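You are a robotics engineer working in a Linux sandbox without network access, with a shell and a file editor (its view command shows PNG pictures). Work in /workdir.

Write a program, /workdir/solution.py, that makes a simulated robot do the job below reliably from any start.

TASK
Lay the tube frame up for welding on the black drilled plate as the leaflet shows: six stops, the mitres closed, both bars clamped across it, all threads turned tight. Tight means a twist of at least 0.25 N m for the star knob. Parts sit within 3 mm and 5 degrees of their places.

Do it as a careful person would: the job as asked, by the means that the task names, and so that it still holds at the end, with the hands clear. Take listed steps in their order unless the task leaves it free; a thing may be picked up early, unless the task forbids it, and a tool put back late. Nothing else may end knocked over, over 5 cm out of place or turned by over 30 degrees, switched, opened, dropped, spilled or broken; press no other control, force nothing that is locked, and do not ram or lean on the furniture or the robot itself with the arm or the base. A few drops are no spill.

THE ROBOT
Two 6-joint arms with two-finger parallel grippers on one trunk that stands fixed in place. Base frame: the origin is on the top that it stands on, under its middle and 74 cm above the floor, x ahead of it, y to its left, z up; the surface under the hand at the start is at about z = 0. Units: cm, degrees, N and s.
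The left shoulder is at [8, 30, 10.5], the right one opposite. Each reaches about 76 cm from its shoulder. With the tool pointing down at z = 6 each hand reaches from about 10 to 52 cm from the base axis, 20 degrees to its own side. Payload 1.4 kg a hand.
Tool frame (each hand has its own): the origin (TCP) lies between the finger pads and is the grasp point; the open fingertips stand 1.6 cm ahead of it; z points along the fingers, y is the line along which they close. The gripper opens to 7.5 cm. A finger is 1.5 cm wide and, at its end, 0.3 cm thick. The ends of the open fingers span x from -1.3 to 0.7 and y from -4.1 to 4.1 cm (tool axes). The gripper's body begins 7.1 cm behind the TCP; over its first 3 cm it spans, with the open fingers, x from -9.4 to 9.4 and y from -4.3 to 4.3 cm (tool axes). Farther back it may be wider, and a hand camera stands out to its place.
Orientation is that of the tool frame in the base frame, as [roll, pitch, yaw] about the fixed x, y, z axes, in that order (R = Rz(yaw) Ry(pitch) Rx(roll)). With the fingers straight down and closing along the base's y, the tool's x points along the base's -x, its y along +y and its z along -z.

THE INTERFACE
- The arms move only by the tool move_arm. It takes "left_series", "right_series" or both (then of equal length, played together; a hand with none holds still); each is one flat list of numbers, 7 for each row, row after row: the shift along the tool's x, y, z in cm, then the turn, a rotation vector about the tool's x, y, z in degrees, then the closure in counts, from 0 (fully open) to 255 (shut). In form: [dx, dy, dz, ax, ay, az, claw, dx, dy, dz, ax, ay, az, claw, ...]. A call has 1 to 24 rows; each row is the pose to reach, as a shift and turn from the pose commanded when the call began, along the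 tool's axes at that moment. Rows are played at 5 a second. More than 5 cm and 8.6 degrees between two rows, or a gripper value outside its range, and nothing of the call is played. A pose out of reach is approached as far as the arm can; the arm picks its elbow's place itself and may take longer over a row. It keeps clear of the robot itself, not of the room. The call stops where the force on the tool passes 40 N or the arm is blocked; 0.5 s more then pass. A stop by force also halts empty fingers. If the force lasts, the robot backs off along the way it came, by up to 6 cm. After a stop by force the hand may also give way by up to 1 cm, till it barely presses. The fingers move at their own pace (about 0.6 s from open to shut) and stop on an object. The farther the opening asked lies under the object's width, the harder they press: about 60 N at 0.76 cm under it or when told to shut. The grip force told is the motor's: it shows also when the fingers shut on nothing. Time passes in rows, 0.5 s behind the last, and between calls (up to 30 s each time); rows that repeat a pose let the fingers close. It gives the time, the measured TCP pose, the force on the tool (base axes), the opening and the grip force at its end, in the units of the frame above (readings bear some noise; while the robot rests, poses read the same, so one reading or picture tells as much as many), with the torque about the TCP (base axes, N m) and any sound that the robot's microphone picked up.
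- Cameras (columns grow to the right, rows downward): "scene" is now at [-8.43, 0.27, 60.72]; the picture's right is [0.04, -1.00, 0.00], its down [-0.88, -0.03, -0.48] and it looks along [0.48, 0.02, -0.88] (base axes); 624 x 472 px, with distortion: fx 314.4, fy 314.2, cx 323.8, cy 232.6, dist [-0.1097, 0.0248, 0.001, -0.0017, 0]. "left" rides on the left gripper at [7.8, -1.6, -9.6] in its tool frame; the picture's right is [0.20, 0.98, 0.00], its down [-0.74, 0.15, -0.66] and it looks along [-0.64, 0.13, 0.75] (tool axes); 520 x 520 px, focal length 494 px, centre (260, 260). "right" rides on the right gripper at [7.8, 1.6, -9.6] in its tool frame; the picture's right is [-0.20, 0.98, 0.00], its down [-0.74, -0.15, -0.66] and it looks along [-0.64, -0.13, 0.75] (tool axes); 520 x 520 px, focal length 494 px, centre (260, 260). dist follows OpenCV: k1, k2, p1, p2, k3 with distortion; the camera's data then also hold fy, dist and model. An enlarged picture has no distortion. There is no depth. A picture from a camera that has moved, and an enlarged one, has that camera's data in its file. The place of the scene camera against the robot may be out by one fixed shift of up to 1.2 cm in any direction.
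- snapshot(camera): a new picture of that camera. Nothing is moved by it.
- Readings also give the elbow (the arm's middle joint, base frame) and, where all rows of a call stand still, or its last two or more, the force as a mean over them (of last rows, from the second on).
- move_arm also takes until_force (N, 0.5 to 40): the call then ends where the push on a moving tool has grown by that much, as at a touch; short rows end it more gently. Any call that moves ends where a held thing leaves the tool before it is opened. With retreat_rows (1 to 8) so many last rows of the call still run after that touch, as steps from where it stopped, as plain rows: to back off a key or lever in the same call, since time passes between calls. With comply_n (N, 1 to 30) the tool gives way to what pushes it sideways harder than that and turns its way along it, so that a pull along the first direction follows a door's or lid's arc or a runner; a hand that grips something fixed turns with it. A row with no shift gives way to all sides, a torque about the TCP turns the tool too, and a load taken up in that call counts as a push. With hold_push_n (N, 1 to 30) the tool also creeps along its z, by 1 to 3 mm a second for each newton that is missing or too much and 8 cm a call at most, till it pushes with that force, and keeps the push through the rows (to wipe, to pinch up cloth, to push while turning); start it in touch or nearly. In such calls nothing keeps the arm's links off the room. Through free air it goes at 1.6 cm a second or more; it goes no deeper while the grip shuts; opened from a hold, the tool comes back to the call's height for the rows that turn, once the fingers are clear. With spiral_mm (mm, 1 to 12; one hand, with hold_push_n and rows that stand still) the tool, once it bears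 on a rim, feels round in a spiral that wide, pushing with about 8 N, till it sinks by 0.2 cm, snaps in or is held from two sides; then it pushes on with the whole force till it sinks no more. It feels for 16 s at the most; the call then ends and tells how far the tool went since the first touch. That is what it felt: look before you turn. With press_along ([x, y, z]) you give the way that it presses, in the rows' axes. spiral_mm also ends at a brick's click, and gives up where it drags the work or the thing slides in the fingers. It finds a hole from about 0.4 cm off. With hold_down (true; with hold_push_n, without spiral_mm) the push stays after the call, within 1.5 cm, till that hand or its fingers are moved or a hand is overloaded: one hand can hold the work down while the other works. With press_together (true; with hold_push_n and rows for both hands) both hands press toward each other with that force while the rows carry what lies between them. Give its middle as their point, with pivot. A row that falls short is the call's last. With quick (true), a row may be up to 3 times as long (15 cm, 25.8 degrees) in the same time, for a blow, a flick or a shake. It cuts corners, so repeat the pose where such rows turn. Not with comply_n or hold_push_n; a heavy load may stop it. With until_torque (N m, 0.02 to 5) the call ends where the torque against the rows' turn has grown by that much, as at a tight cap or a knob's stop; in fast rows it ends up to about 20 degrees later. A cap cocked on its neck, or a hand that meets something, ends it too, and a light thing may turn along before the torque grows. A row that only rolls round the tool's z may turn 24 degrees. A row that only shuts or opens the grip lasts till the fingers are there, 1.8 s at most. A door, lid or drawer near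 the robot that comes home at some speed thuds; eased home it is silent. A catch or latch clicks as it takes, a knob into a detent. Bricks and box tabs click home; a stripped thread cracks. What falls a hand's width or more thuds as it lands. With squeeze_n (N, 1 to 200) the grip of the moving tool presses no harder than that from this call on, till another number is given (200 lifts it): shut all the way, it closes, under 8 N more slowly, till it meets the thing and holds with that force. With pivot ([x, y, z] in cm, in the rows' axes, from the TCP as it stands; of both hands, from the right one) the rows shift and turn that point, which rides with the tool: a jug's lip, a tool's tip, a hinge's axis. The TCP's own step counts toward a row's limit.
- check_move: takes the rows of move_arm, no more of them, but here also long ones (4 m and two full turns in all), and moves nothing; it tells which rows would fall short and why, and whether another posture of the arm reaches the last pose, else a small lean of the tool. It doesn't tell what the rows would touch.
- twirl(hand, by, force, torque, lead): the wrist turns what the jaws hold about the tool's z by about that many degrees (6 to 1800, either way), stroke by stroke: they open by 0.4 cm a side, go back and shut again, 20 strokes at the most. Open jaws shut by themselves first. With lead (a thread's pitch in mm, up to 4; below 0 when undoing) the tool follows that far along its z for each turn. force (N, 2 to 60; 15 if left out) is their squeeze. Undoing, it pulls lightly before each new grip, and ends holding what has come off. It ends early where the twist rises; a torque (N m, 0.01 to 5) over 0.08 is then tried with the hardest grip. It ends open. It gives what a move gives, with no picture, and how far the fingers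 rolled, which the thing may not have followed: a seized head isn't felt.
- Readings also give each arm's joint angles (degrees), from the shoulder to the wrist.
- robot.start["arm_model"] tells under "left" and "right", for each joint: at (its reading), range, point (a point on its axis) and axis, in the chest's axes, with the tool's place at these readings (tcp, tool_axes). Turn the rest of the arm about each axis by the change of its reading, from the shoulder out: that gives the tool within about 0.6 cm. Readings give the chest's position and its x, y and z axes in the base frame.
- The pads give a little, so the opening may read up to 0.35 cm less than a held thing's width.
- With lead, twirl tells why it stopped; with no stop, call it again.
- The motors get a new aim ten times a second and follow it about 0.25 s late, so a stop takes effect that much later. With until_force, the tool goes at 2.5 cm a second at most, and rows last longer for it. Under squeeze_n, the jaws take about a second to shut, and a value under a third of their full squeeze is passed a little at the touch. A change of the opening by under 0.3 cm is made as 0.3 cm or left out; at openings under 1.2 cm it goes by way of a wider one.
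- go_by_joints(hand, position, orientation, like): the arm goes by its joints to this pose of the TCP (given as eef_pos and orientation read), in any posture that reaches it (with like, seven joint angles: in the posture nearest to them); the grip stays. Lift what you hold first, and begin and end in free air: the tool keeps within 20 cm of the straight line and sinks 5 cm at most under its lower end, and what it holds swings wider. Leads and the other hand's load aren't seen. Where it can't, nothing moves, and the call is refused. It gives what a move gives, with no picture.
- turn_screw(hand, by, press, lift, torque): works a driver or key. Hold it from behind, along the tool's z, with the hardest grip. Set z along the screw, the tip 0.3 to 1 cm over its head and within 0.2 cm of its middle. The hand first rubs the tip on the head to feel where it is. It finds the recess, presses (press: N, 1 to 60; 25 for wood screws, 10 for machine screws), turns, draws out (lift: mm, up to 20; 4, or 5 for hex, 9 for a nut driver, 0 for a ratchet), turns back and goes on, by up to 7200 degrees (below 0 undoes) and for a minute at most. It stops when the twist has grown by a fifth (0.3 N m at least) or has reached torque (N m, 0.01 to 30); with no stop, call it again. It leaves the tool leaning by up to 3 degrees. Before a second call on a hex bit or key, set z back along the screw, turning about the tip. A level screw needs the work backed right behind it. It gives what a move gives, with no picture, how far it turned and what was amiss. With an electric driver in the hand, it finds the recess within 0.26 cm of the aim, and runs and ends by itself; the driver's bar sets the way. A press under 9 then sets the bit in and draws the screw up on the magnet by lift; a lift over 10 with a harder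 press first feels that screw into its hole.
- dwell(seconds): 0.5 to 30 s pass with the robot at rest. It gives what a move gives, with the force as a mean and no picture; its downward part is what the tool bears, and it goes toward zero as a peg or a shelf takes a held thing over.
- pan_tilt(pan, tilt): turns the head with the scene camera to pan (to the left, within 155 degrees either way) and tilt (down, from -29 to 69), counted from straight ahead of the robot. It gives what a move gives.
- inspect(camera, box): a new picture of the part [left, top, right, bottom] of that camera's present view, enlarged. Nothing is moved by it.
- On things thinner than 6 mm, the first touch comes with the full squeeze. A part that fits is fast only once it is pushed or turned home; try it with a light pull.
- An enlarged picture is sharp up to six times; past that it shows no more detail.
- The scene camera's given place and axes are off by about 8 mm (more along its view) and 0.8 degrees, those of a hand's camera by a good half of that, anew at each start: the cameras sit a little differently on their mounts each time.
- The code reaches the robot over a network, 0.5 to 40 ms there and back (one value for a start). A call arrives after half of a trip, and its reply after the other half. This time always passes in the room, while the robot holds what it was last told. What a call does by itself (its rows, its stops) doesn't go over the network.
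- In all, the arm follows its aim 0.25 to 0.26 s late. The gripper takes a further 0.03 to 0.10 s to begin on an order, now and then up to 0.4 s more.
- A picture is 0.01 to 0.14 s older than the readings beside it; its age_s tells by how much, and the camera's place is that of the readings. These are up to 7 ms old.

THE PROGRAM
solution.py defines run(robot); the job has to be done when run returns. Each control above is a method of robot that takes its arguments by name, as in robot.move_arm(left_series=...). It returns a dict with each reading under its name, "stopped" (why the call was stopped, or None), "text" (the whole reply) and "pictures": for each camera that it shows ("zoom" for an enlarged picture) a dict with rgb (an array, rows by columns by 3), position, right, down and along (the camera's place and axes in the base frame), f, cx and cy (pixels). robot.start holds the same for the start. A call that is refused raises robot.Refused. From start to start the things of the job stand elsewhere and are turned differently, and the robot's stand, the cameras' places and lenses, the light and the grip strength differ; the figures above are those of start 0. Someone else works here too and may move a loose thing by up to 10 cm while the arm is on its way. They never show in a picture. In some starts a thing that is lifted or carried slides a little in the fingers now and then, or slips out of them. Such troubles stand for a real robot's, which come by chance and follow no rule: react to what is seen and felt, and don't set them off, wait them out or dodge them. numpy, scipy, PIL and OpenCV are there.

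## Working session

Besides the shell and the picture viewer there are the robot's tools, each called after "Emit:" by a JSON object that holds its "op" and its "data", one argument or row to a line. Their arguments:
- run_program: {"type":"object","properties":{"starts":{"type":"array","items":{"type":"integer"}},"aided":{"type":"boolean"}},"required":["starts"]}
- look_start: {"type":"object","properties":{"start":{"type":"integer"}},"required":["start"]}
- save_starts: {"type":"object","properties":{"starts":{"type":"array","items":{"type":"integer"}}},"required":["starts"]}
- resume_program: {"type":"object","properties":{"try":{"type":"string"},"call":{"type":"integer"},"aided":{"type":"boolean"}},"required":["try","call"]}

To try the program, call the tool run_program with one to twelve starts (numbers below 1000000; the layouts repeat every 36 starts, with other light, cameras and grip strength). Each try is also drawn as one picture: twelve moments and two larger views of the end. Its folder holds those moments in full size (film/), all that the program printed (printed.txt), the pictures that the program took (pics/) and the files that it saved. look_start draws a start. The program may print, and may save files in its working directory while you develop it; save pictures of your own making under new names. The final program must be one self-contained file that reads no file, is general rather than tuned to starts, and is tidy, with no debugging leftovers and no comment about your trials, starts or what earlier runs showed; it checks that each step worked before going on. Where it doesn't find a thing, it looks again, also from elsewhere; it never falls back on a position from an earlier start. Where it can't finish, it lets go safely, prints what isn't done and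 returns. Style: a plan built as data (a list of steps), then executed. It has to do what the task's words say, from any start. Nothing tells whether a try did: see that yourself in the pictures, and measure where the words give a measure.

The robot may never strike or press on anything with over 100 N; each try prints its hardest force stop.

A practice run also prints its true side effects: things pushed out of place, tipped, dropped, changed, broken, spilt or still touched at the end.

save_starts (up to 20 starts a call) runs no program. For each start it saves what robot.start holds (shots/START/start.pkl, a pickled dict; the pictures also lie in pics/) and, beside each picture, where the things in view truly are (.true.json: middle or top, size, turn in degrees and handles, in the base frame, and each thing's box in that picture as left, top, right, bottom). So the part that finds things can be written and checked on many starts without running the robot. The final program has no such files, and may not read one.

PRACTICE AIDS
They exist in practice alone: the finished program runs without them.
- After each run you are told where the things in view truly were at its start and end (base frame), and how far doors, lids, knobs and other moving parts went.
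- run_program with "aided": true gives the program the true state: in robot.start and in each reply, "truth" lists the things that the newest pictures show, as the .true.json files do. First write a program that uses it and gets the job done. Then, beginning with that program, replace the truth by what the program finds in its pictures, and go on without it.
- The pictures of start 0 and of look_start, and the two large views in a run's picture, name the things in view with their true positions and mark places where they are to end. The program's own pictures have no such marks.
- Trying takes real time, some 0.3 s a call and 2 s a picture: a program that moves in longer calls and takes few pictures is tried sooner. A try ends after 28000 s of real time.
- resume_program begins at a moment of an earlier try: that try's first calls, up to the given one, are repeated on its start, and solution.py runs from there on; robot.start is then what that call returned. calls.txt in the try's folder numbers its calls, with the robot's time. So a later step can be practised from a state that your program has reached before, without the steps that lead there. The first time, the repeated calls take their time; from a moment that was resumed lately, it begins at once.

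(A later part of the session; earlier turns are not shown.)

Emit:
{"op": "run_program", "data": {
  "starts": [177,179,159,162,165,169,170,171,173,174,176,178],
  "aided": true
}}

```text
start 177: the program ran to its end; ended at 927 s after 476 calls; force stops 0; side effects: none; picture: runs/048_start177/film.png
truly, at the start (base frame, cm): stop pin middle [2.1, -16.6, 2.7], turned -102.0 degrees; stop pin middle [46.2, -24.8, 2.7], turned 2.0 degrees; stop pin middle [52.7, -21.6, 2.7], turned 1.0 degrees; stop pin middle [50.6, -12.0, 2.7], turned -43.0 degrees; stop pin middle [48.8, -40.2, 2.7], turned -40.0 degrees; stop pin middle [15.7, -20.4, 2.7], turned -166.0 degrees; long mitred tube middle [37.2, 25.6, 1.3], turned -2.0 degrees; long mitred tube middle [37.5, 32.0, 1.3], turned 1.0 degrees; short mitred tube middle [27.9, 39.1, 1.3], turned 12.0 degrees; short mitred tube middle [47.0, 48.7, 1.3], turned -67.0 degrees; orange clamp bar middle [31.5, -35.2, 0.7], turned -89.0 degrees; orange clamp bar middle [30.7, -47.6, 0.7], turned 161.0 degrees; star knob middle [44.4, -34.6, 1.5], turned 80.0 degrees; star knob middle [12.0, -13.6, 1.5], turned -122.0 degrees; frame leaflet middle [66.7, -1.6, 13.3], turned -88.0 degrees
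truly, at the end (base frame, cm): stop pin middle [44.5, 11.0, 5.0], turned -6.0 degrees; stop pin middle [24.5, -9.0, 5.0], turned 38.0 degrees; stop pin middle [44.5, -9.0, 5.0], turned 78.0 degrees; stop pin middle [24.5, 11.0, 5.0], turned -11.0 degrees; stop pin middle [34.5, -14.0, 5.0], turned 65.0 degrees; stop pin middle [34.5, 16.0, 5.0], turned 180.0 degrees; long mitred tube middle [39.6, 37.9, 1.3], turned 103.0 degrees; long mitred tube middle [30.5, 1.7, 5.8], turned -93.0 degrees; short mitred tube middle [27.8, 39.3, 1.3], turned 10.0 degrees; short mitred tube middle [44.7, 27.7, 1.3], turned -76.0 degrees; orange clamp bar middle [45.8, -0.3, 6.1], turned 0.0 degrees; orange clamp bar middle [33.8, -2.1, 7.2], turned -58.0 degrees; star knob middle [50.4, -29.8, 1.5], turned 82.0 degrees; star knob middle [26.4, 35.8, 2.0], turned -140.0 degrees
stage 5
trouble star knob a star knob is not where it was
1845s cpu 231 [('insp', 108, 210, 0), ('go_b', 2, 18, 0), ('move', 262, 979, 2683), ('snap', 81, 169, 0), ('chec', 17, 5, 51), ('dwel', 6, 15, 0)]

start 179: the program ran to its end; ended at 941 s after 562 calls; force stops 0; side effects: none; picture: runs/048_start179/film.png
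truly, at the start (base frame, cm): stop pin middle [20.6, -4.9, 2.7], turned -48.0 degrees; stop pin middle [34.1, -30.5, 2.7], turned 72.0 degrees; stop pin middle [14.2, -4.8, 2.7], turned 98.0 degrees; stop pin middle [29.6, -30.2, 2.7], turned -77.0 degrees; stop pin middle [12.3, -19.8, 2.7], turned -123.0 degrees; stop pin middle [9.6, -11.1, 2.7], turned -70.0 degrees; long mitred tube middle [37.1, 33.8, 1.3], turned 5.0 degrees; long mitred tube middle [38.8, 39.4, 1.3], turned 0.0 degrees; short mitred tube middle [21.1, 56.6, 1.3], turned 62.0 degrees; short mitred tube middle [48.5, 54.0, 1.3], turned 141.0 degrees; orange clamp bar middle [33.4, -23.7, 0.7], turned -85.0 degrees; orange clamp bar middle [53.3, -32.3, 0.7], turned 168.0 degrees; star knob middle [30.9, -41.1, 1.5], turned 4.0 degrees; star knob middle [45.5, -17.2, 1.5], turned -121.0 degrees; frame leaflet middle [65.8, 9.2, 13.3], turned -95.0 degrees
truly, at the end (base frame, cm): stop pin middle [44.5, 21.0, 5.0], turned -2.0 degrees; stop pin middle [34.5, -4.0, 5.0], turned 177.0 degrees; stop pin middle [34.5, 26.0, 5.0], turned 147.0 degrees; stop pin middle [24.5, 1.0, 5.0], turned 56.0 degrees; stop pin middle [44.5, 1.0, 5.0], turned -74.0 degrees; stop pin middle [24.5, 21.0, 5.0], turned -33.0 degrees; long mitred tube middle [26.9, 10.9, 5.8], turned -90.0 degrees; long mitred tube middle [41.4, 11.0, 5.8], turned 87.0 degrees; short mitred tube middle [41.4, 46.1, 1.3], turned 11.0 degrees; short mitred tube middle [45.5, 41.0, 1.3], turned -167.0 degrees; orange clamp bar middle [33.0, 0.6, 6.5], turned -49.0 degrees; orange clamp bar middle [34.8, 11.7, 7.7], turned -88.0 degrees; star knob middle [43.0, -29.8, 1.5], turned 128.0 degrees; star knob middle [36.9, -13.0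, 4.3], turned -118.0 degrees
stage 7
1989s cpu 217 [('insp', 150, 286, 0), ('go_b', 2, 18, 0), ('move', 287, 1088, 2779), ('snap', 102, 188, 0), ('chec', 15, 3, 45), ('dwel', 6, 16, 0)]

start 159: the program ran to its end; ended at 945 s after 570 calls; force stops 0; side effects: none; picture: runs/048_start159/film.png
truly, at the start (base frame, cm): stop pin middle [20.7, 3.7, 2.7], turned 44.0 degrees; stop pin middle [44.7, 2.3, 2.7], turned -158.0 degrees; stop pin middle [14.2, 9.1, 2.7], turned -140.0 degrees; stop pin middle [17.1, -13.8, 2.7], turned 94.0 degrees; stop pin middle [20.0, -2.1, 2.7], turned 131.0 degrees; stop pin middle [36.7, 0.6, 2.7], turned 64.0 degrees; long mitred tube middle [15.5, 45.1, 1.3], turned -1.0 degrees; long mitred tube middle [33.2, 50.9, 1.3], turned -4.0 degrees; short mitred tube middle [42.1, 66.1, 1.3], turned 103.0 degrees; short mitred tube middle [26.6, 66.5, 1.3], turned -144.0 degrees; orange clamp bar middle [26.0, -22.2, 0.7], turned -10.0 degrees; orange clamp bar middle [50.6, -21.0, 0.7], turned 87.0 degrees; star knob middle [44.3, -7.5, 1.5], turned 64.0 degrees; star knob middle [52.3, -14.9, 1.5], turned -30.0 degrees; frame leaflet middle [65.2, 15.4, 13.3], turned -87.0 degrees
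truly, at the end (base frame, cm): stop pin middle [44.5, 31.0, 5.0], turned 103.0 degrees; stop pin middle [24.5, 11.0, 5.0], turned -70.0 degrees; stop pin middle [34.5, 36.0, 5.0], turned -66.0 degrees; stop pin middle [24.5, 31.0, 5.0], turned 139.0 degrees; stop pin middle [44.5, 11.0, 5.0], turned -154.0 degrees; stop pin middle [34.5, 6.0, 5.0], turned -164.0 degrees; long mitred tube middle [42.1, 20.9, 5.8], turned 90.0 degrees; long mitred tube middle [26.9, 20.9, 5.8], turned -90.0 degrees; short mitred tube middle [34.4, 8.6, 5.8], turned 0.0 degrees; short mitred tube middle [34.5, 33.2, 5.8], turned 180.0 degrees; orange clamp bar middle [35.3, -13.8, 2.7], turned 13.0 degrees; orange clamp bar middle [45.0, -16.3, 0.7], turned 149.0 degrees; star knob middle [13.0, -9.3, 1.5], turned 159.0 degrees; star knob middle [18.7, 1.5, 1.5], turned -86.0 degrees
stage 9
1892s cpu 172 [('insp', 134, 263, 0), ('go_b', 2, 16, 0), ('move', 312, 1070, 2884), ('snap', 103, 198, 0), ('chec', 15, 4, 45), ('dwel', 4, 9, 0)]

start 162: the program crashed; ended at 764 s after 376 calls; force stops 0; side effects: fx tube0 is still touched; picture: runs/048_start162/film.png
truly, at the start (base frame, cm): stop pin middle [12.1, -3.6, 2.7], turned -102.0 degrees; stop pin middle [21.0, -23.2, 2.7], turned 134.0 degrees; stop pin middle [31.8, -18.3, 2.7], turned -90.0 degrees; stop pin middle [15.8, -15.2, 1.2], turned 126.0 degrees; stop pin middle [51.6, -29.1, 2.7], turned 81.0 degrees; long mitred tube middle [34.5, 26.3, 1.3], turned 176.0 degrees; long mitred tube middle [36.0, 31.5, 1.3], turned 1.0 degrees; short mitred tube middle [27.6, 37.8, 1.3], turned -172.0 degrees; orange clamp bar middle [25.2, -37.4, 0.7], turned -80.0 degrees; orange clamp bar middle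 [44.7, -26.8, 0.7], turned 174.0 degrees; star knob middle [55.6, -37.1, 1.5], turned -4.0 degrees; frame leaflet middle [64.5, 10.2, 13.3], turned -90.0 degrees
truly, at the end (base frame, cm): stop pin middle [34.5, 16.0, 5.0], turned -162.0 degrees; stop pin middle [34.5, -14.0, 5.0], turned -98.0 degrees; stop pin middle [24.5, -9.0, 5.0], turned 166.0 degrees; stop pin middle [44.5, -9.0, 5.0], turned 137.0 degrees; stop pin middle [44.5, 11.0, 5.0], turned -12.0 degrees; stop pin middle [24.5, 11.0, 5.0], turned 100.0 degrees; long mitred tube middle [33.5, 26.7, 6.6], turned 176.0 degrees; long mitred tube middle [42.0, 14.7, 7.3], turned -112.0 degrees; short mitred tube middle [27.6, 37.8, 1.3], turned -172.0 degrees; short mitred tube middle [31.0, 49.1, 1.3], turned -153.0 degrees; orange clamp bar middle [25.2, -37.4, 0.7], turned -80.0 degrees; orange clamp bar middle [44.7, -26.8, 0.7], turned 174.0 degrees; star knob middle [32.5, -36.4, 2.9], turned -117.0 degrees; star knob middle [44.1, 0.3, 6.0], turned 15.0 degrees; frame leaflet middle [64.5, 10.2, 13.3], turned -90.0 degrees
stage 5
1522s cpu 178 [('insp', 72, 138, 0), ('go_b', 2, 19, 0), ('move', 218, 869, 2279), ('snap', 70, 135, 0), ('chec', 11, 3, 33), ('dwel', 3, 7, 0)]
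Traceback (most recent call last):
  File "solution.py", line 2825, in run
    def run(robot): guarded(_run,Proxy(robot))
                    ~~~~~~~^^^^^^^^^^^^^^^^^^^
  File "solution.py", line 2768, in guarded
    try: return f(*a)
                ~^^^^
  File "solution.py", line 2821, in _run
    try: _drop(robot,b,kind,rng,done)
         ~~~~~^^^^^^^^^^^^^^^^^^^^^^^
  File "solution.py", line 2802, in _drop
    pts=np.vstack([np.linspace(p,q,20) for p,q in zip([arm.q]+way,way)]); L=np.r_[0,np.cumsum(np.linalg.norm(np.diff(forward(arm.side,pts)[:,:3,3],axis=0),axis=1))]
ValueError: need at least one array to concatenate

start 165: the program ran to its end; ended at 1368 s after 773 calls; force stops 0; side effects: fx tube2 on the floor; picture: runs/048_start165/film.png
truly, at the start (base frame, cm): stop pin middle [14.4, -48.1, 2.7], turned -89.0 degrees; stop pin middle [23.5, -38.3, 2.7], turned -52.0 degrees; stop pin middle [17.3, -21.4, 2.7], turned 29.0 degrees; stop pin middle [50.7, -36.0, 2.7], turned 17.0 degrees; stop pin middle [44.3, -66.2, 2.7], turned 39.0 degrees; long mitred tube middle [47.4, 5.7, 1.3], turned 1.0 degrees; long mitred tube middle [27.6, 12.1, 1.3], turned 0.0 degrees; short mitred tube middle [38.2, 16.8, 1.3], turned -1.0 degrees; short mitred tube middle [40.5, 32.5, 1.3], turned 84.0 degrees; orange clamp bar middle [34.0, -53.7, 0.7], turned -82.0 degrees; orange clamp bar middle [15.2, -60.5, 0.7], turned 94.0 degrees; star knob middle [51.4, -41.7, 1.5], turned 115.0 degrees; star knob middle [44.1, -47.4, 1.5], turned 172.0 degrees
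truly, at the end (base frame, cm): stop pin middle [44.5, -9.0, 5.0], turned -30.0 degrees; stop pin middle [44.5, -29.0, 5.0], turned 141.0 degrees; stop pin middle [34.5, -4.0, 5.0], turned 12.0 degrees; stop pin middle [24.5, -9.0, 5.0], turned 34.0 degrees; stop pin middle [34.5, -34.0, 5.0], turned 144.0 degrees; stop pin middle [24.5, -29.0, 5.0], turned -103.0 degrees; long mitred tube middle [42.0, -19.1, 5.8], turned 90.0 degrees; long mitred tube middle [26.9, -19.0, 5.8], turned -90.0 degrees; short mitred tube middle [-39.4, -97.1, -72.7], turned -153.0 degrees; short mitred tube middle [34.3, -6.6, 5.8], turned -180.0 degrees; orange clamp bar middle [34.0, -53.7, 0.7], turned -82.0 degrees; orange clamp bar middle [34.3, -39.1, 1.1], turned -89.0 degrees; star knob middle [45.3, -34.7, 6.0], turned 155.0 degrees; star knob middle [44.1, -47.4, 1.5], turned 172.0 degrees
stage 9
While trying to lay the short tubes: the left arm was stopped: stopped in row 1 (left hand): the held thing left the tool; the commanded pose is now the measured one
While trying to lay the short tubes: the short tube does not go down between its stop and the mitres
While trying to lay the short tubes: the short tube does not go down between its stop and the mitres
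While trying to lay the short tubes: the short tube does not go down between its stop and the mitres
While trying to lay the short tubes: the short tube does not go down between its stop and the mitres
trouble clamp bar a short tube is not where it was
2504s cpu 244 [('insp', 155, 272, 0), ('go_b', 4, 16, 0), ('move', 443, 1575, 4389), ('snap', 152, 244, 0), ('chec', 17, 4, 51), ('dwel', 2, 4, 0)]

start 169: the program ran to its end; ended at 875 s after 413 calls; force stops 0; side effects: fx stop2 is still touched; picture: runs/048_start169/film.png
truly, at the start (base frame, cm): stop pin middle [49.0, -49.1, 2.7], turned -74.0 degrees; stop pin middle [20.6, -39.0, 2.7], turned 56.0 degrees; stop pin middle [13.7, -31.5, 2.7], turned 136.0 degrees; stop pin middle [18.1, -54.2, 2.7], turned -165.0 degrees; stop pin middle [16.2, -23.6, 2.7], turned -120.0 degrees; stop pin middle [51.8, -74.4, 2.7], turned -8.0 degrees; long mitred tube middle [25.1, -8.0, 1.3], turned 18.0 degrees; long mitred tube middle [31.3, 2.4, 1.3], turned -6.0 degrees; short mitred tube middle [20.0, 10.6, 1.3], turned -1.0 degrees; short mitred tube middle [25.3, 22.7, 1.3], turned 68.0 degrees; orange clamp bar middle [34.0, -67.6, 0.7], turned -90.0 degrees; orange clamp bar middle [32.0, -72.9, 0.7], turned -98.0 degrees; star knob middle [20.8, -80.1, 1.5], turned -145.0 degrees; star knob middle [42.2, -58.3, 1.5], turned 14.0 degrees
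truly, at the end (base frame, cm): stop pin middle [24.5, -39.0, 5.0], turned 17.0 degrees; stop pin middle [34.5, -44.0, 5.0], turned -95.0 degrees; stop pin middle [-41.9, -62.8, 21.6], turned -23.0 degrees; stop pin middle [44.5, -19.0, 5.0], turned -91.0 degrees; stop pin middle [34.5, -14.0, 5.0], turned -134.0 degrees; stop pin middle [24.5, -19.0, 5.0], turned 21.0 degrees; long mitred tube middle [25.1, -8.0, 1.3], turned 18.0 degrees; long mitred tube middle [31.3, 2.4, 1.3], turned -6.0 degrees; short mitred tube middle [20.0, 10.6, 1.3], turned -1.0 degrees; short mitred tube middle [25.3, 22.7, 1.3], turned 68.0 degrees; orange clamp bar middle [34.0, -67.6, 0.7], turned -90.0 degrees; orange clamp bar middle [32.0, -72.9, 0.7], turned -98.0 degrees; star knob middle [20.8, -80.1, 1.5], turned -145.0 degrees; star knob middle [42.2, -58.3, 1.5], turned 14.0 degrees
stage 9
While trying to set the six stops: the fingers do not get round the stop pin
While trying to set the six stops: a stop pin is not where it was
While trying to set the six stops: the stop pin sticks on its way down
While trying to set the six stops: the stop pin sticks on its way down
While trying to set the six stops: the stop pin sticks on its way down
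1694s cpu 216 [('insp', 70, 132, 0), ('go_b', 6, 24, 0), ('move', 253, 1013, 2621), ('snap', 74, 149, 0), ('chec', 10, 3, 30)]

start 170: the program ran to its end; ended at 957 s after 500 calls; force stops 0; side effects: none; picture: runs/048_start170/film.png
truly, at the start (base frame, cm): stop pin middle [42.2, -11.4, 2.7], turned -137.0 degrees; stop pin middle [49.9, -8.6, 2.7], turned -37.0 degrees; stop pin middle [13.2, -23.8, 2.7], turned 149.0 degrees; stop pin middle [15.1, -15.5, 2.7], turned -167.0 degrees; stop pin middle [56.4, -30.5, 2.7], turned -90.0 degrees; stop pin middle [17.0, -1.0, 2.7], turned -20.0 degrees; long mitred tube middle [31.5, 33.6, 1.3], turned 0.0 degrees; long mitred tube middle [41.7, 42.2, 1.3], turned -4.0 degrees; short mitred tube middle [36.4, 62.2, 1.3], turned -4.0 degrees; orange clamp bar middle [36.6, -25.2, 0.7], turned -94.0 degrees; orange clamp bar middle [23.2, -36.5, 0.7], turned -79.0 degrees; star knob middle [45.6, -33.2, 1.5], turned -164.0 degrees; star knob middle [37.5, -31.5, 1.5], turned 81.0 degrees; frame leaflet middle [63.9, 11.2, 13.3], turned -87.0 degrees
truly, at the end (base frame, cm): stop pin middle [24.5, 1.0, 5.0], turned -78.0 degrees; stop pin middle [34.5, -4.0, 5.0], turned 39.0 degrees; stop pin middle [34.5, 26.0, 5.0], turned 179.0 degrees; stop pin middle [44.5, 21.0, 5.0], turned -169.0 degrees; stop pin middle [24.5, 21.0, 5.0], turned 39.0 degrees; long mitred tube middle [42.6, 35.2, 4.2], turned -95.0 degrees; long mitred tube middle [31.3, 13.9, 5.8], turned -87.0 degrees; short mitred tube middle [36.5, 0.7, 8.6], turned -2.0 degrees; short mitred tube middle [41.2, 52.2, 1.3], turned -9.0 degrees; orange clamp bar middle [34.8, 10.8, 7.8], turned 3.0 degrees;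 orange clamp bar middle [42.0, 0.7, 10.8], turned 49.0 degrees; star knob middle [40.3, -5.7, 6.2], turned -8.0 degrees; star knob middle [13.9, 20.7, 1.5], turned 121.0 degrees
stage 5
1926s cpu 259 [('insp', 132, 252, 0), ('go_b', 2, 17, 0), ('move', 262, 1016, 2733), ('snap', 82, 159, 0), ('chec', 14, 5, 42), ('dwel', 8, 19, 0)]

start 171: the program ran to its end; ended at 971 s after 586 calls; force stops 0; side effects: none; picture: runs/048_start171/film.png
truly, at the start (base frame, cm): stop pin middle [35.8, -59.1, 2.7], turned 16.0 degrees; stop pin middle [20.3, -34.5, 2.7], turned -73.0 degrees; stop pin middle [44.5, -47.7, 2.7], turned -34.0 degrees; stop pin middle [32.3, -65.7, 2.7], turned -133.0 degrees; stop pin middle [57.3, -48.0, 2.7], turned 3.0 degrees; stop pin middle [17.6, -44.0, 2.7], turned -124.0 degrees; long mitred tube middle [28.9, 3.4, 1.3], turned 16.0 degrees; long mitred tube middle [35.6, 11.5, 1.3], turned -1.0 degrees; short mitred tube middle [42.0, 18.5, 1.3], turned -1.0 degrees; short mitred tube middle [29.3, 27.9, 1.3], turned 32.0 degrees; orange clamp bar middle [32.1, -53.5, 0.7], turned -90.0 degrees; orange clamp bar middle [17.2, -64.2, 0.7], turned 69.0 degrees; star knob middle [48.2, -60.4, 1.5], turned -33.0 degrees; star knob middle [13.2, -52.1, 1.5], turned 36.0 degrees
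truly, at the end (base frame, cm): stop pin middle [34.5, -4.0, 5.0], turned 70.0 degrees; stop pin middle [44.5, -9.0, 5.0], turned -160.0 degrees; stop pin middle [24.5, -9.0, 5.0], turned -34.0 degrees; stop pin middle [34.5, -34.0, 5.0], turned 4.0 degrees; stop pin middle [44.5, -29.0, 5.0], turned 48.0 degrees; stop pin middle [24.5, -29.0, 5.0], turned -75.0 degrees; long mitred tube middle [26.9, -19.0, 5.8], turned -90.0 degrees; long mitred tube middle [42.1, -18.9, 5.8], turned 90.0 degrees; short mitred tube middle [34.4, -31.3, 5.8], turned 0.0 degrees; short mitred tube middle [34.4, -6.7, 5.8], turned 180.0 degrees; orange clamp bar middle [36.4, -39.5, 1.5], turned -90.0 degrees; orange clamp bar middle [10.6, -68.8, 0.7], turned 64.0 degrees; star knob middle [33.3, -59.3, 1.5], turned 105.0 degrees; star knob middle [20.4, -49.7, 1.5], turned 61.0 degrees
stage 9
trouble clamp bar a clamp bar is not where it was
1859s cpu 143 [('insp', 121, 239, 0), ('go_b', 2, 14, 0), ('move', 334, 1127, 3098), ('snap', 108, 197, 0), ('chec', 18, 5, 54), ('dwel', 3, 7, 0)]

start 173: the program ran to its end; ended at 898 s after 504 calls; force stops 0; side effects: none; picture: runs/048_start173/film.png
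truly, at the start (base frame, cm): stop pin middle [19.9, -42.8, 2.7], turned -97.0 degrees; stop pin middle [30.0, -58.3, 2.7], turned 165.0 degrees; stop pin middle [41.3, -27.8, 2.7], turned -25.0 degrees; stop pin middle [51.5, -54.2, 2.7], turned 161.0 degrees; stop pin middle [16.1, -31.5, 2.7], turned 92.0 degrees; stop pin middle [56.5, -44.8, 2.7], turned 99.0 degrees; long mitred tube middle [41.8, 14.9, 1.3], turned 1.0 degrees; long mitred tube middle [47.3, 22.3, 1.3], turned -1.0 degrees; short mitred tube middle [22.7, 24.8, 1.3], turned -34.0 degrees; short mitred tube middle [39.5, 42.6, 1.3], turned 100.0 degrees; orange clamp bar middle [40.1, -43.5, 0.7], turned -75.0 degrees; orange clamp bar middle [32.8, -50.3, 0.7], turned -91.0 degrees; star knob middle [17.7, -6.8, 1.5], turned -12.0 degrees; star knob middle [37.3, -58.5, 1.5], turned -73.0 degrees
truly, at the end (base frame, cm): stop pin middle [24.5, 1.0, 5.0], turned 25.0 degrees; stop pin middle [24.5, -19.0, 5.0], turned -103.0 degrees; stop pin middle [34.5, -24.0, 5.0], turned -164.0 degrees; stop pin middle [34.5, 6.0, 5.0], turned -157.0 degrees; stop pin middle [44.5, -19.0, 5.0], turned -103.0 degrees; stop pin middle [44.5, 1.0, 5.0], turned 124.0 degrees; long mitred tube middle [42.1, -9.0, 5.8], turned 90.0 degrees; long mitred tube middle [26.9, -8.9, 5.8], turned -90.0 degrees; short mitred tube middle [39.0, 30.4, 1.3], turned 93.0 degrees; short mitred tube middle [38.9, 18.7, 1.3], turned 162.0 degrees; orange clamp bar middle [46.0, -25.3, 5.2], turned -78.0 degrees; orange clamp bar middle [27.1, -53.3, 0.7], turned -88.0 degrees; star knob middle [34.5, -14.0, 10.8], turned -31.0 degrees; star knob middle [40.6, -35.0, 2.0], turned 126.0 degrees
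stage 7
trouble clamp bar a clamp bar is not where it was
1784s cpu 193 [('insp', 120, 235, 0), ('go_b', 2, 16, 0), ('move', 272, 992, 2640), ('snap', 90, 174, 0), ('chec', 15, 4, 45), ('dwel', 5, 13, 0)]

start 174: the program ran to its end; ended at 994 s after 502 calls; force stops 0; side effects: none; picture: runs/048_start174/film.png
truly, at the start (base frame, cm): stop pin middle [33.8, -8.6, 2.7], turned -105.0 degrees; stop pin middle [38.7, -11.7, 2.7], turned 13.0 degrees; stop pin middle [15.3, 4.8, 2.7], turned 46.0 degrees; stop pin middle [45.2, -18.4, 1.2], turned 88.0 degrees; stop pin middle [12.1, -0.7, 2.7], turned 42.0 degrees; stop pin middle [16.1, -9.8, 2.7], turned -52.0 degrees; long mitred tube middle [38.6, 40.2, 1.3], turned 1.0 degrees; long mitred tube middle [19.6, 46.9, 1.3], turned -176.0 degrees; short mitred tube middle [34.8, 66.4, 1.3], turned 156.0 degrees; short mitred tube middle [30.4, 55.0, 1.3], turned -159.0 degrees; orange clamp bar middle [28.3, -25.3, 0.7], turned -82.0 degrees; orange clamp bar middle [24.9, -38.1, 0.7], turned 31.0 degrees; star knob middle [47.9, -35.4, 1.5], turned -5.0 degrees; star knob middle [52.4, -26.4, 1.5], turned 22.0 degrees; frame leaflet middle [60.5, 13.4, 13.3], turned -86.0 degrees
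truly, at the end (base frame, cm): stop pin middle [44.5, 21.0, 5.0], turned -135.0 degrees; stop pin middle [24.5, 1.0, 5.0], turned 58.0 degrees; stop pin middle [24.5, 21.0, 5.0], turned 95.0 degrees; stop pin middle [44.5, 1.0, 5.0], turned 167.0 degrees; stop pin middle [34.5, 26.0, 5.0], turned 10.0 degrees; stop pin middle [34.5, -4.0, 5.0], turned 8.0 degrees; long mitred tube middle [46.9, 37.0, 1.3], turned 1.0 degrees; long mitred tube middle [39.8, 19.8, 5.8], turned 95.0 degrees; short mitred tube middle [10.0, 56.6, 1.3], turned 47.0 degrees; short mitred tube middle [33.1, 50.4, 1.3], turned -166.0 degrees; orange clamp bar middle [39.0, -11.3, 3.1], turned -74.0 degrees; orange clamp bar middle [33.6, 13.4, 6.7], turned -104.0 degrees; star knob middle [39.5, 0.8, 6.0], turned 71.0 degrees; star knob middle [50.3, -16.3, 1.5], turned 37.0 degrees
stage 5
trouble long tube a long tube is not where it was
1942s cpu 268 [('insp', 120, 218, 0), ('go_b', 2, 21, 0), ('move', 274, 1001, 2769), ('snap', 84, 178, 0), ('chec', 15, 4, 45), ('dwel', 7, 17, 0)]

start 176: the program ran to its end; ended at 971 s after 564 calls; force stops 0; side effects: none; picture: runs/048_start176/film.png
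truly, at the start (base frame, cm): stop pin middle [10.3, 15.8, 2.7], turned 102.0 degrees; stop pin middle [15.8, -9.5, 2.7], turned 116.0 degrees; stop pin middle [37.7, -19.4, 2.7], turned -13.0 degrees; stop pin middle [45.3, 6.1, 2.7], turned 113.0 degrees; stop pin middle [16.7, -30.1, 2.7], turned -70.0 degrees; stop pin middle [44.2, -13.9, 2.7], turned 35.0 degrees; long mitred tube middle [34.9, 32.1, 1.3], turned 0.0 degrees; long mitred tube middle [27.9, 37.9, 1.3], turned 1.0 degrees; short mitred tube middle [30.1, 42.5, 1.3], turned 0.0 degrees; short mitred tube middle [28.2, 53.0, 1.3], turned -10.0 degrees; orange clamp bar middle [29.5, -33.9, 0.7], turned 84.0 degrees; orange clamp bar middle [34.4, -45.9, 0.7], turned 99.0 degrees; star knob middle [44.8, -23.4, 1.5], turned 109.0 degrees; star knob middle [44.7, -37.1, 1.5], turned 35.0 degrees; frame leaflet middle [59.2, 3.5, 13.3], turned -87.0 degrees
truly, at the end (base frame, cm): stop pin middle [29.5, -9.0, 5.0], turned -138.0 degrees; stop pin middle [29.5, 21.0, 5.0], turned -154.0 degrees; stop pin middle [19.5, -4.0, 5.0], turned 33.0 degrees; stop pin middle [39.5, 16.0, 5.0], turned 38.0 degrees; stop pin middle [39.5, -4.0, 5.0], turned -123.0 degrees; stop pin middle [19.5, 16.0, 5.0], turned 80.0 degrees; long mitred tube middle [21.9, 6.0, 5.8], turned -90.0 degrees; long mitred tube middle [36.8, 6.2, 5.8], turned 89.0 degrees; short mitred tube middle [28.9, -6.4, 7.2], turned -2.0 degrees; short mitred tube middle [30.5, 40.8, 1.3], turned -49.0 degrees; orange clamp bar middle [30.2, -1.6, 7.7], turned 104.0 degrees; orange clamp bar middle [40.0, -23.0, 2.2], turned 109.0 degrees; star knob middle [40.5, -26.3, 1.5], turned 65.0 degrees; star knob middle [48.1, -12.3,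 1.5], turned 172.0 degrees
stage 7
While trying to lay the long tubes: the left arm was stopped: stopped in row 5 (left hand): the held thing left the tool; the commanded pose is now the measured one
1939s cpu 206 [('insp', 148, 260, 0), ('go_b', 4, 15, 0), ('move', 297, 1091, 2941), ('snap', 94, 175, 0), ('chec', 15, 4, 45), ('dwel', 6, 17, 0)]

start 178: the program ran to its end; ended at 896 s after 566 calls; force stops 0; side effects: none; picture: runs/048_start178/film.png
truly, at the start (base frame, cm): stop pin middle [14.9, -75.4, 2.7], turned 24.0 degrees; stop pin middle [45.3, -56.9, 2.7], turned 8.0 degrees; stop pin middle [39.8, -50.5, 2.7], turned -68.0 degrees; stop pin middle [15.3, -65.2, 2.7], turned 130.0 degrees; stop pin middle [27.6, -76.1, 2.7], turned 20.0 degrees; stop pin middle [47.1, -70.2, 2.7], turned -179.0 degrees; long mitred tube middle [31.2, -6.7, 1.3], turned 7.0 degrees; long mitred tube middle [36.6, 1.5, 1.3], turned 1.0 degrees; short mitred tube middle [20.4, 12.9, 1.3], turned -177.0 degrees; short mitred tube middle [40.5, 13.7, 1.3], turned -13.0 degrees; orange clamp bar middle [29.9, -68.5, 0.7], turned 99.0 degrees; orange clamp bar middle [55.0, -54.5, 0.7], turned 35.0 degrees; star knob middle [38.5, -76.7, 1.5], turned -25.0 degrees; star knob middle [43.7, -62.5, 1.5], turned -68.0 degrees
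truly, at the end (base frame, cm): stop pin middle [24.5, -39.0, 5.0], turned 114.0 degrees; stop pin middle [24.5, -19.0, 5.0], turned 61.0 degrees; stop pin middle [34.5, -44.0, 5.0], turned -115.0 degrees; stop pin middle [34.5, -14.0, 5.0], turned 71.0 degrees; stop pin middle [44.5, -19.0, 5.0], turned 168.0 degrees; long mitred tube middle [26.9, -29.1, 5.8], turned -90.0 degrees; long mitred tube middle [42.1, -28.8, 5.8], turned 90.0 degrees; short mitred tube middle [34.4, -16.6, 5.8], turned -179.0 degrees; short mitred tube middle [34.6, -41.4, 5.8], turned 2.0 degrees; orange clamp bar middle [34.5, -34.0, 7.7], turned 90.0 degrees; orange clamp bar middle [38.3, -37.4, 7.1], turned 79.0 degrees; star knob middle [23.7, -2.7, 1.5], turned -159.0 degrees; star knob middle [40.3, -62.6, 1.7], turned -59.0 degrees
stage 9
1846s cpu 150 [('insp', 130, 259, 0), ('go_b', 2, 19, 0), ('move', 310, 1068, 2798), ('snap', 103, 190, 0), ('chec', 17, 4, 51), ('dwel', 4, 10, 0)]
```

```bash
cd /workdir/runs/048_start169; grep -v "^\[[0-9]*\] truth" trace.txt | cut -c1-260 | awk 'NR>60' | grep -v "TEXT" | tail -n 150 | head -n 110
```

```text
[171] miss [-0.04 -0.06 -0.06]
[172] grip 2.30 51.00
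[176] holes 17 [ 0.19  0.08 -0.12 -0.27  0.17 -0.08]
[176] load stop p m0.91 s0.98 c0.97 v0.71 #23 [-0.05 -0.08  0.02 -0.22 -0.23  0.11]
[178] holes 11 [-0.    0.04  0.   -0.01  0.04 -0.  ]
[178] load stop p m0.90 s0.97 c0.97 v0.68 #24 [ 0.02  0.01 -0.08  0.26  0.21 -0.07]
[178] aim [-0.2  -0.14 -0.2 ] [ 0.1  -0.06 -0.06  0.03 -0.22 -0.02]
[180] holes 12 [ 0.01  0.02  0.01  0.02 -0.02 -0.01]
[180] load stop p m0.92 s0.99 c0.97 v0.68 #25 [-0.01  0.   -0.02  0.03  0.06  0.  ]
[180] aim [ 0.01  0.08 -0.1 ] [ 0.04 -0.24  0.17 -0.28 -0.11  0.07]
[181] enter [ 0.01  0.02 -0.11] [3.1, -5.0, -0.3]
[182] down [0.01 0.07 0.02] [2.2, -3.2, 0.5]
[186] measure stop p m0.83 s0.89 c0.98 v0.71 #26 [-0.01 -0.    0.09 -0.88  0.07  0.  ]
[186] carry stop pin right 4 17.18 [-13.88  -9.99   0.01] [  0.  -15.    2.3] [-48. -38. 145.  59.  -0. -85.] [-18.   8. 105.  65.  -0.  95.] 5.80
[195] refind stop p m0.80 s0.84 c0.97 v0.82 #27 [0.02 0.02 0.1 ]
[199] refind stop p m0.82 s0.87 c0.97 v0.73 #28 [-0.08 -0.08 -0.12]
[199] miss [-0.19 -0.08  0.08]
[200] grip 2.42 51.70
[205] holes 15 [ 0.04  0.04  0.05 -0.12 -0.01 -0.23]
[205] load stop p m0.65 s0.69 c0.97 v0.71 #29 [ 0.07  0.02 -0.01  1.43 -1.39  0.01]
[207] holes 13 [ 0.06 -0.05 -0.01 -0.11 -0.19 -0.06]
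[207] load stop p m0.71 s0.76 c0.97 v0.74 #30 [-0.02 -0.02  0.05 -1.59  0.27 -0.03]
[207] aim [ 0.14 -0.15 -0.26] [-0.04 -0.45  0.18  0.04  0.06 -0.04]
[209] holes 14 [ 0.07 -0.04 -0.01 -0.13 -0.14 -0.02]
[209] load stop p m0.60 s0.65 c0.97 v0.69 #31 [ 0.04  0.03 -0.08  0.49  0.13  0.  ]
[209] aim [-0.03  0.05  0.05] [-0.11 -0.46  0.14  0.09  0.02  0.02]
[210] enter [ 0.01 -0.13  1.25] [1.5, 0.8, 9.7]
[211] feel [ 0.01 -0.16  2.3 ] [-3.6, 0.3, 0.1]
[212] feel [ 0.04 -0.17  2.3 ] [-2.0, 0.0, 0.9]
[213] feel [ 0.17 -0.25  2.28] [-3.9, 1.2, 0.8]
[214] feel [ 0.14 -0.28  2.3 ] [-2.6, -0.3, -0.5]
[215] feel [ 0.1  -0.27  2.28] [-3.8, 0.4, 0.4]
[216] feel [ 0.1  -0.3   2.28] [-2.5, -0.1, 0.4]
[218] holes 14 [ 0.06 -0.02  0.03 -0.11 -0.16 -0.05]
[218] load stop p m0.86 s0.93 c0.97 v0.70 #32 [ 0.02  0.01 -0.02  2.94 -1.31  0.06]
[220] holes 14 [ 0.06 -0.03  0.02 -0.17 -0.13 -0.1 ]
[220] load stop p m0.83 s0.89 c0.97 v0.71 #33 [-0.05 -0.02  0.05 -1.03  0.56 -0.05]
[220] aim [ 0.01 -0.05  0.09] [-0.03 -0.25  0.1   0.14  0.11 -0.08]
[221] enter [-0.08 -0.01 -0.  ] [0.4, -0.2, 0.4]
[222] down [-0.05 -0.01  0.11] [0.3, 0.6, 4.1]
[226] measure stop p m0.91 s0.93 c0.96 v0.88 #34 [-0.01 -0.02  0.15 -0.02 -0.16  0.  ]
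[226] carry stop pin right 2 26.97 [-20.8   -2.51   0.  ] [ 10.  -10.    2.3] [-10. -18. 139.  74.  -6. -24.] [-25.  23.  89.  65.  11. -94.] 5.80
[229] refind stop p m0.82 s0.82 c0.81 v1.00 #35 [-0.03 -0.04  0.08]
[230] carry stop pin left None 37.99 [-20.83  -2.55   0.08] [-5.  15.   2.3] [-79.  57.  42.  51.  -6. 106.] [ -72.   44.   55.   73.   11. -107.] 6.40
[239] refind stop p m0.82 s0.82 c0.96 v1.00 #36 [-0.01 -0.05  0.11]
[240] carry stop pin left None 40.07 [-20.84  -2.6    0.2 ] [-5.  15.   2.3] [-82.  59.  34.  48.   4.  54.] [-63.  36.  66.  50.  -6.  -9.] 6.40
[244] refind stop p m0.89 s0.94 c0.98 v0.77 #37 [-0.04  0.33 -0.16]
[248] refind stop p m0.94 s0.94 c0.98 v1.00 #38 [-0.04 -0.3   0.02]
[248] miss [-0.14  0.41  0.14]
[251] refind stop p m0.96 s0.96 c0.98 v1.00 #39 [-0.01  0.02 -0.03]
[251] miss [-0.18  0.35  0.11]
[255] refind stop p m0.91 s0.91 c0.98 v1.00 #40 [ 0.02 -0.    0.06]
[255] miss [-0.21  0.38  0.14]
[257] SETBACK the fingers do not get round the stop pin
[278] head stop p m0.83 s0.90 c0.98 v0.70 #41 [ 0.01  0.05  0.04 -0.1  -0.4   0.  ]
[279] head stop p m0.89 s0.96 c0.98 v0.72 #42 [ 0.02  0.03  0.08 -0.65 -0.26  0.  ]
[280] head stop p m0.87 s0.93 c0.98 v0.72 #43 [-0.02 -0.    0.13 -0.31 -0.37  0.  ]
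[281] head stop p m0.87 s0.93 c0.98 v0.71 #44 [-0.03 -0.    0.13 -0.33 -0.48  0.  ]
[282] head stop p m0.90 s0.96 c0.98 v0.70 #45 [ 0.01  0.01  0.03 -0.44 -0.35  0.  ]
[282] sized short  m0.77 s0.81 c0.86 v1.00 0.90 (np.float64(0.47), 0.53, np.float64(0.5)) (np.float64(0.47), 0.57, np.float64(0.4))
[282] stock [('clamp ', 32.9, -73.4, 0.7, 0, 0.97), ('blue b', 30.9, -55.9, 1.4, 0, 0.85), ('clamp ', 34.9, -68.1, 0.7, 0, 0.8), ('long t', 32.1, 1.9, 1.2, 0, 0.91), ('long t', 25.9, -8.5, 1.3, 0, 0.87), ('star k', 21.8, -80.7, 1.5, 0, 0.84), ('short ', 26.1, 
[282] pano 46
[282] STEP 4 set the six stops 601.90 583.10
[282] carry stop pin right None 39.62 [-20.8  -2.5   0. ] [ -5.  -10.    2.3] [-24. -23. 141.  73.   2. -11.] [ -3.  -8. 124.  62. -12.  94.] 5.20
[286] refind stop p m0.23 s0.49 c0.27 v1.00 #47 [-0.02 -0.    0.07]
[286] SETBACK a stop pin is not where it was
[305] head stop p m0.83 s0.90 c0.98 v0.70 #48 [-0.    0.05  0.05 -0.17 -0.41  0.  ]
[306] head stop p m0.89 s0.96 c0.98 v0.72 #49 [ 0.01  0.03  0.09 -0.73 -0.25  0.  ]
[307] head stop p m0.87 s0.93 c0.98 v0.72 #50 [-0.02  0.01  0.13 -0.17 -0.46  0.  ]
[308] head stop p m0.84 s0.90 c0.98 v0.71 #51 [-0.03 -0.    0.12 -0.32 -0.45  0.  ]
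[309] head stop p m0.89 s0.95 c0.98 v0.70 #52 [ 0.01  0.02  0.03 -0.49 -0.39  0.  ]
[309] sized short  m0.76 s0.82 c0.86 v1.00 0.85 (np.float64(0.48), 0.53, np.float64(0.5)) (np.float64(0.47), 0.58, np.float64(0.35))
[309] stock [('clamp ', 32.9, -73.4, 0.7, 0, 0.97), ('clamp ', 34.9, -68.0, 0.7, 0, 0.91), ('blue b', 30.9, -55.9, 1.4, 0, 0.85), ('long t', 32.1, 1.9, 1.2, 0, 0.89), ('long t', 25.9, -8.5, 1.2, 0, 0.87), ('short ', 26.1, 22.2, 1.2, 0, 0.86), ('star k', 21.8, 
[309] pano 53
[309] STEP 4 set the six stops 637.80 646.60
[309] carry stop pin right None 41.11 [-20.8   -2.51   0.  ] [ -0.  -10.    2.3] [-21. -10. 137.  76.  12.  41.] [ -2.   3. 114.  61. -12.  94.] 5.30
[313] refind stop p m0.86 s0.86 c0.93 v1.00 #54 [-0.1   0.01  0.14]
[314] carry stop pin right None 42.48 [-20.89  -2.5    0.14] [-5.  -5.   2.3] [ 11. -13. 138.  76. -15. -31.] [ 10. -12. 128.  62. -12.  97.] 5.30
[318] refind stop p m0.86 s0.86 c0.87 v1.00 #55 [ 0.03 -0.06 -0.02]
[322] refind stop p m0.92 s0.92 c0.89 v1.00 #56 [ 0.02 -0.02 -0.05]
[322] miss [ 0.1  -0.12 -0.01]
[323] grip 2.46 51.20
[328] holes 14 [ 0.06 -0.   -0.01 -0.02 -0.08 -0.01]
[328] load stop p m0.55 s0.59 c0.95 v0.73 #57 [ 0.19  0.02 -0.06 -0.51 -2.24 -0.12]
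[330] holes 11 [ 0.06 -0.01 -0.02 -0.01 -0.14  0.08]
[330] load stop p m0.55 s0.59 c0.95 v0.73 #58 [ 0.02  0.02 -0.   -0.13 -0.14 -0.01]
[330] aim [ 0.03 -0.08  0.09] [-0.08 -0.07  0.07 -0.06  0.24 -0.04]
[331] enter [ 0.02 -0.34  1.53] [-1.3, 2.5, 13.0]
[332] feel [ 0.2  -0.38  2.58] [-2.4, -0.1, 3.9]
[333] feel [ 0.48 -0.26  2.23] [-0.3, -1.9, -0.3]
[334] feel [ 0.46 -0.31  1.77] [-2.3, -2.7, -1.6]
[335] down [ 0.26 -0.38  1.25] [-3.0, 2.0, 12.6]
[337] down [ 0.13 -0.4   0.83] [-1.5, 3.6, 8.3]
[339] down [ 0.14 -0.27  0.51] [-0.3, 0.2, 6.9]
[340] SETBACK the stop pin sticks on its way down
[343] STEP 4 set the six stops 735.50 738.00
[343] carry stop pin right 2 8.04 [-20.84  -2.58   0.07] [ 10.  -10.    2.3] [ 11. -13. 138.  76. -16. -31.] [-25.  23.  89.  65.  12. -94.] 5.30
[346] holes 9 [-0.01 -0.   -0.    0.03  0.03 -0.01]
[346] load stop p m0.52 s0.55 c0.95 v0.73 #59 [-0.18 -0.04  0.27  0.53  0.07  0.13]
[348] holes 8 [ 0.01  0.02  0.    0.04 -0.05  0.03]
[348] load stop p m0.56 s0.60 c0.95 v0.72 #60 [-0.22 -0.06  0.33 -0.08 -0.11 -0.03]
[348] aim [-0.05 -0.26 -0.32] [ 0.16  0.06 -0.04  0.26 -0.12  0.09]
[350] holes 7 [-0.01 -0.01  0.01 -0.03  0.    0.02]
[350] load stop p m0.63 s0.67 c0.95 v0.73 #61 [-0.05 -0.01  0.09  0.19 -0.16  0.05]
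[350] aim [-0.11  0.01 -0.32] [ 0.08  0.05 -0.24  0.37  0.17  0.08]
[352] holes 7 [-0.01 -0.01  0.01 -0.05  0.03  0.04]
[352] load stop p m0.60 s0.64 c0.95 v0.70 #62 [-0.01 -0.    0.04  0.65 -0.03  0.18]
[352] aim [ 0.02  0.02 -0.07] [ 0.02 -0.16  0.    0.18  0.19 -0.08]
[353] enter [0.03 0.1  1.04] [0.4, -2.3, 5.2]
[354] feel [0.03 0.13 2.07] [-2.4, 1.3, 0.0]
```

```bash
cd /workdir/runs/048_start169; grep -v "^\[[0-9]*\] truth" trace.txt | cut -c1-260 | grep -v "TEXT" | tail -n 42; cat /workdir/dev/util.py; cd /workdir/dev; python3 -c "
import cv2,numpy as np
ims=[cv2.imread(f'/workdir/runs/048_start169/tr/{n:03d}.jpg') for n in (29,31,32,47,56,57,58,59,60,62)]
cv2.imwrite('/tmp/m.png',np.vstack([np.hstack(ims[:5]),np.hstack(ims[5:])]))"
```

```text
[353] enter [0.03 0.1  1.04] [0.4, -2.3, 5.2]
[354] feel [0.03 0.13 2.07] [-2.4, 1.3, 0.0]
[355] feel [0.08 0.04 2.07] [-2.8, 0.3, -1.3]
[356] feel [0.07 0.02 2.06] [-3.1, 0.7, -0.3]
[357] feel [ 0.21 -0.11  2.07] [-4.7, 1.8, 0.2]
[358] feel [ 0.2  -0.17  2.09] [-3.3, -0.1, 0.8]
[359] feel [0.17 0.25 1.63] [-3.1, 1.9, -2.4]
[361] holes 6 [-0.   -0.07  0.03 -0.14  0.02  0.04]
[361] load stop p m0.58 s0.62 c0.94 v0.72 #63 [-0.06 -0.03  0.09 -0.64 -0.13 -0.19]
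[363] holes 7 [-0.01 -0.02 -0.   -0.04  0.02  0.05]
[363] load stop p m0.61 s0.65 c0.94 v0.71 #64 [ 0.05  0.03 -0.07  0.18 -0.03  0.05]
[363] aim [-0.03  0.01  0.04] [ 0.07 -0.14 -0.18  0.23  0.09  0.06]
[364] enter [0.08 0.13 1.  ] [-1.3, -0.4, 3.5]
[365] feel [0.15 0.07 2.06] [-0.4, -0.3, -0.3]
[366] feel [0.19 0.08 2.06] [-3.4, 0.6, 0.2]
[367] feel [ 0.17 -0.08  2.09] [-2.7, 0.9, -0.4]
[368] feel [ 0.27 -0.13  2.1 ] [-4.3, 1.2, -0.8]
[369] feel [0.13 0.2  1.7 ] [-2.6, 1.8, -2.1]
[370] down [0.01 0.31 0.86] [-0.5, -0.6, 2.4]
[372] down [0.02 0.26 0.7 ] [0.3, -3.3, 5.7]
[374] down [0.02 0.27 0.58] [1.3, -3.5, 2.2]
[375] SETBACK the stop pin sticks on its way down
[378] STEP 4 set the six stops 812.60 815.10
[378] carry stop pin right None 17.38 [-20.84  -2.58   0.07] [ -0.  -10.    2.3] [ 11. -13. 138.  76. -16. -31.] [ -2.   3. 114.  61. -12.  94.] 5.30
[381] holes 15 [ 0.04 -0.02  0.03 -0.   -0.09  0.16]
[381] load stop p m0.61 s0.65 c0.94 v0.73 #65 [ 0.08  0.01 -0.1  -0.08 -0.15 -0.03]
[383] holes 7 [ 0.02  0.03  0.    0.03  0.08 -0.03]
[383] load stop p m0.73 s0.78 c0.94 v0.72 #66 [ 0.09  0.03 -0.11  0.04 -0.15  0.02]
[383] aim [ 0.01 -0.12 -0.11] [ 0.16 -0.4  -0.01  0.14 -0.04 -0.14]
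[384] enter [ 0.02 -0.24  1.26] [0.8, 1.4, 7.6]
[385] feel [ 0.15 -0.22  2.3 ] [-0.3, -1.9, 1.7]
[386] feel [ 0.14 -0.32  2.28] [-3.0, -1.6, 0.6]
[387] feel [ 0.18 -0.35  2.28] [-2.6, -1.7, -0.1]
[388] feel [ 0.18 -0.44  2.26] [-2.7, -0.9, 1.3]
[389] feel [ 0.16 -0.57  1.89] [-2.1, -1.3, -3.0]
[390] down [ 0.   -0.37  1.14] [1.1, 0.9, 8.1]
[392] down [-0.05 -0.4   1.04] [-0.1, 1.4, 6.5]
[394] down [-0.04 -0.4   0.96] [-1.5, 1.7, 6.0]
[395] SETBACK the stop pin sticks on its way down
[413] sized short  m0.75 s0.81 c0.86 v1.00 0.85 (np.float64(0.49), 0.52, np.float64(0.5)) (np.float64(0.5), 0.58, np.float64(0.35))
[413] stock [('clamp ', 32.9, -73.4, 0.7, 0, 0.95), ('clamp ', 34.9, -68.1, 0.7, 0, 0.93), ('blue b', 30.9, -55.9, 1.4, 0, 0.85), ('long t', 32.1, 1.9, 1.2, 0, 0.91), ('long t', 25.9, -8.5, 1.2, 0, 0.85), ('star k', 21.8, -80.7, 1.5, 0, 0.85), ('short ', 26.1,
[413] pano 67
import numpy as np, json, cv2, pickle, glob
from PIL import Image
np.set_printoptions(precision=3,suppress=True,linewidth=170)
def load(p):
    p=p[:-4] if p.endswith('.png') else p
    d=json.load(open(p+'.json')); d={k:(np.array(v) if isinstance(v,list) else v) for k,v in d.items()}
    d['rgb']=np.array(Image.open(p+'.png').convert('RGB')); return d
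def save(a,p='/tmp/m.png',s=1):
    im=Image.fromarray(np.clip(a,0,255).astype(np.uint8))
    if s!=1: im=im.resize((int(im.width*s),int(im.height*s)),Image.BICUBIC)
    im.save(p)
def tile(ims,cols):
    h=max(i.shape[0] for i in ims);w=max(i.shape[1] for i in ims)
    M=np.zeros((h*((len(ims)+cols-1)//cols),w*cols,3),np.uint8)
    for k,i in enumerate(ims):
        if i.ndim==2:i=np.dstack([i]*3)
        M[h*(k//cols):h*(k//cols)+i.shape[0],w*(k%cols):w*(k%cols)+i.shape[1]]=np.clip(i,0,255)
    return M
def gridview(v,frame,half,z,den=60,gamma=0.7):
    import lib
    g=lib.level_grid((-half[0],-half[1]),half,z,den); im=lib.sample(v.rgb.astype(np.float32),v.project(lib.apply(frame,g)))
    im=(255*(im/255)**gamma).astype(np.uint8).copy()
    for x in np.arange(-int(half[0]),half[0],0.5):
        for y in np.arange(-int(half[1]),half[1],0.5):
            cv2.circle(im,(int((y+half[1])*den),int((x+half[0])*den)),2 if (x%1==0 and y%1==0) else 1,(0,255,0) if x==0 or y==0 else (0,0,255),-1)
    return im
def overlay(part,v,size=260,half=None,draw=True,g=0.8):
    import lib
    s=v.scale_at(part.middle); h=half or max(part.kind.size)*0.62+0.3; z=size/(2*h*s); c=v.project(part.middle)
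    M=np.array([[z,0,size/2-z*c[0]],[0,z,size/2-z*c[1]]]); im=cv2.warpAffine(v.rgb,M,(size,size),flags=cv2.INTER_CUBIC); im=(255*(im/255)**g).astype(np.uint8)
    if draw:
        _,px,n,_=lib.visible_edges(part,v)
        for p in px*z+M[:,2]: cv2.circle(im,(int(p[0]*16),int(p[1]*16)),10,(0,255,0),-1,cv2.LINE_AA,4)
        cv2.putText(im,f'{part.support:.2f} {part.colour:.2f} {part.seen:.2f}',(3,14),0,0.45,(255,255,0),1)
    return im
def plot(series,w=520,h=260,title='',lines=True):
    im=np.full((h,w,3),255,np.uint8); xs=np.concatenate([np.asarray(s[0],float) for s in series]); ys=np.concatenate([np.asarray(s[1],float) for s in series])
    x0,x1,y0,y1=xs.min(),xs.max()+1e-9,ys.min(),ys.max()+1e-9
    f=lambda x,y:(int(10+(x-x0)/(x1-x0)*(w-20)),int(h-10-(y-y0)/(y1-y0)*(h-30)))
    cv2.line(im,f(x0,0),f(x1,0),(200,200,200)); cv2.line(im,f(0,y0),f(0,y1),(200,200,200))
    for (x,y),c in zip(series,[(200,0,0),(0,0,220),(0,150,0),(0,0,0)]):
        P=[f(a,b) for a,b in zip(x,y)]
        for p in P: cv2.circle(im,p,2,c,-1)
        if lines:
            for p,q in zip(P,P[1:]): cv2.line(im,p,q,c,1,cv2.LINE_AA)
    cv2.putText(im,f'{title} x {x0:.2f}..{x1:.2f} y {y0:.2f}..{y1:.2f}',(5,14),0,0.45,(0,0,0),1); return im
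```

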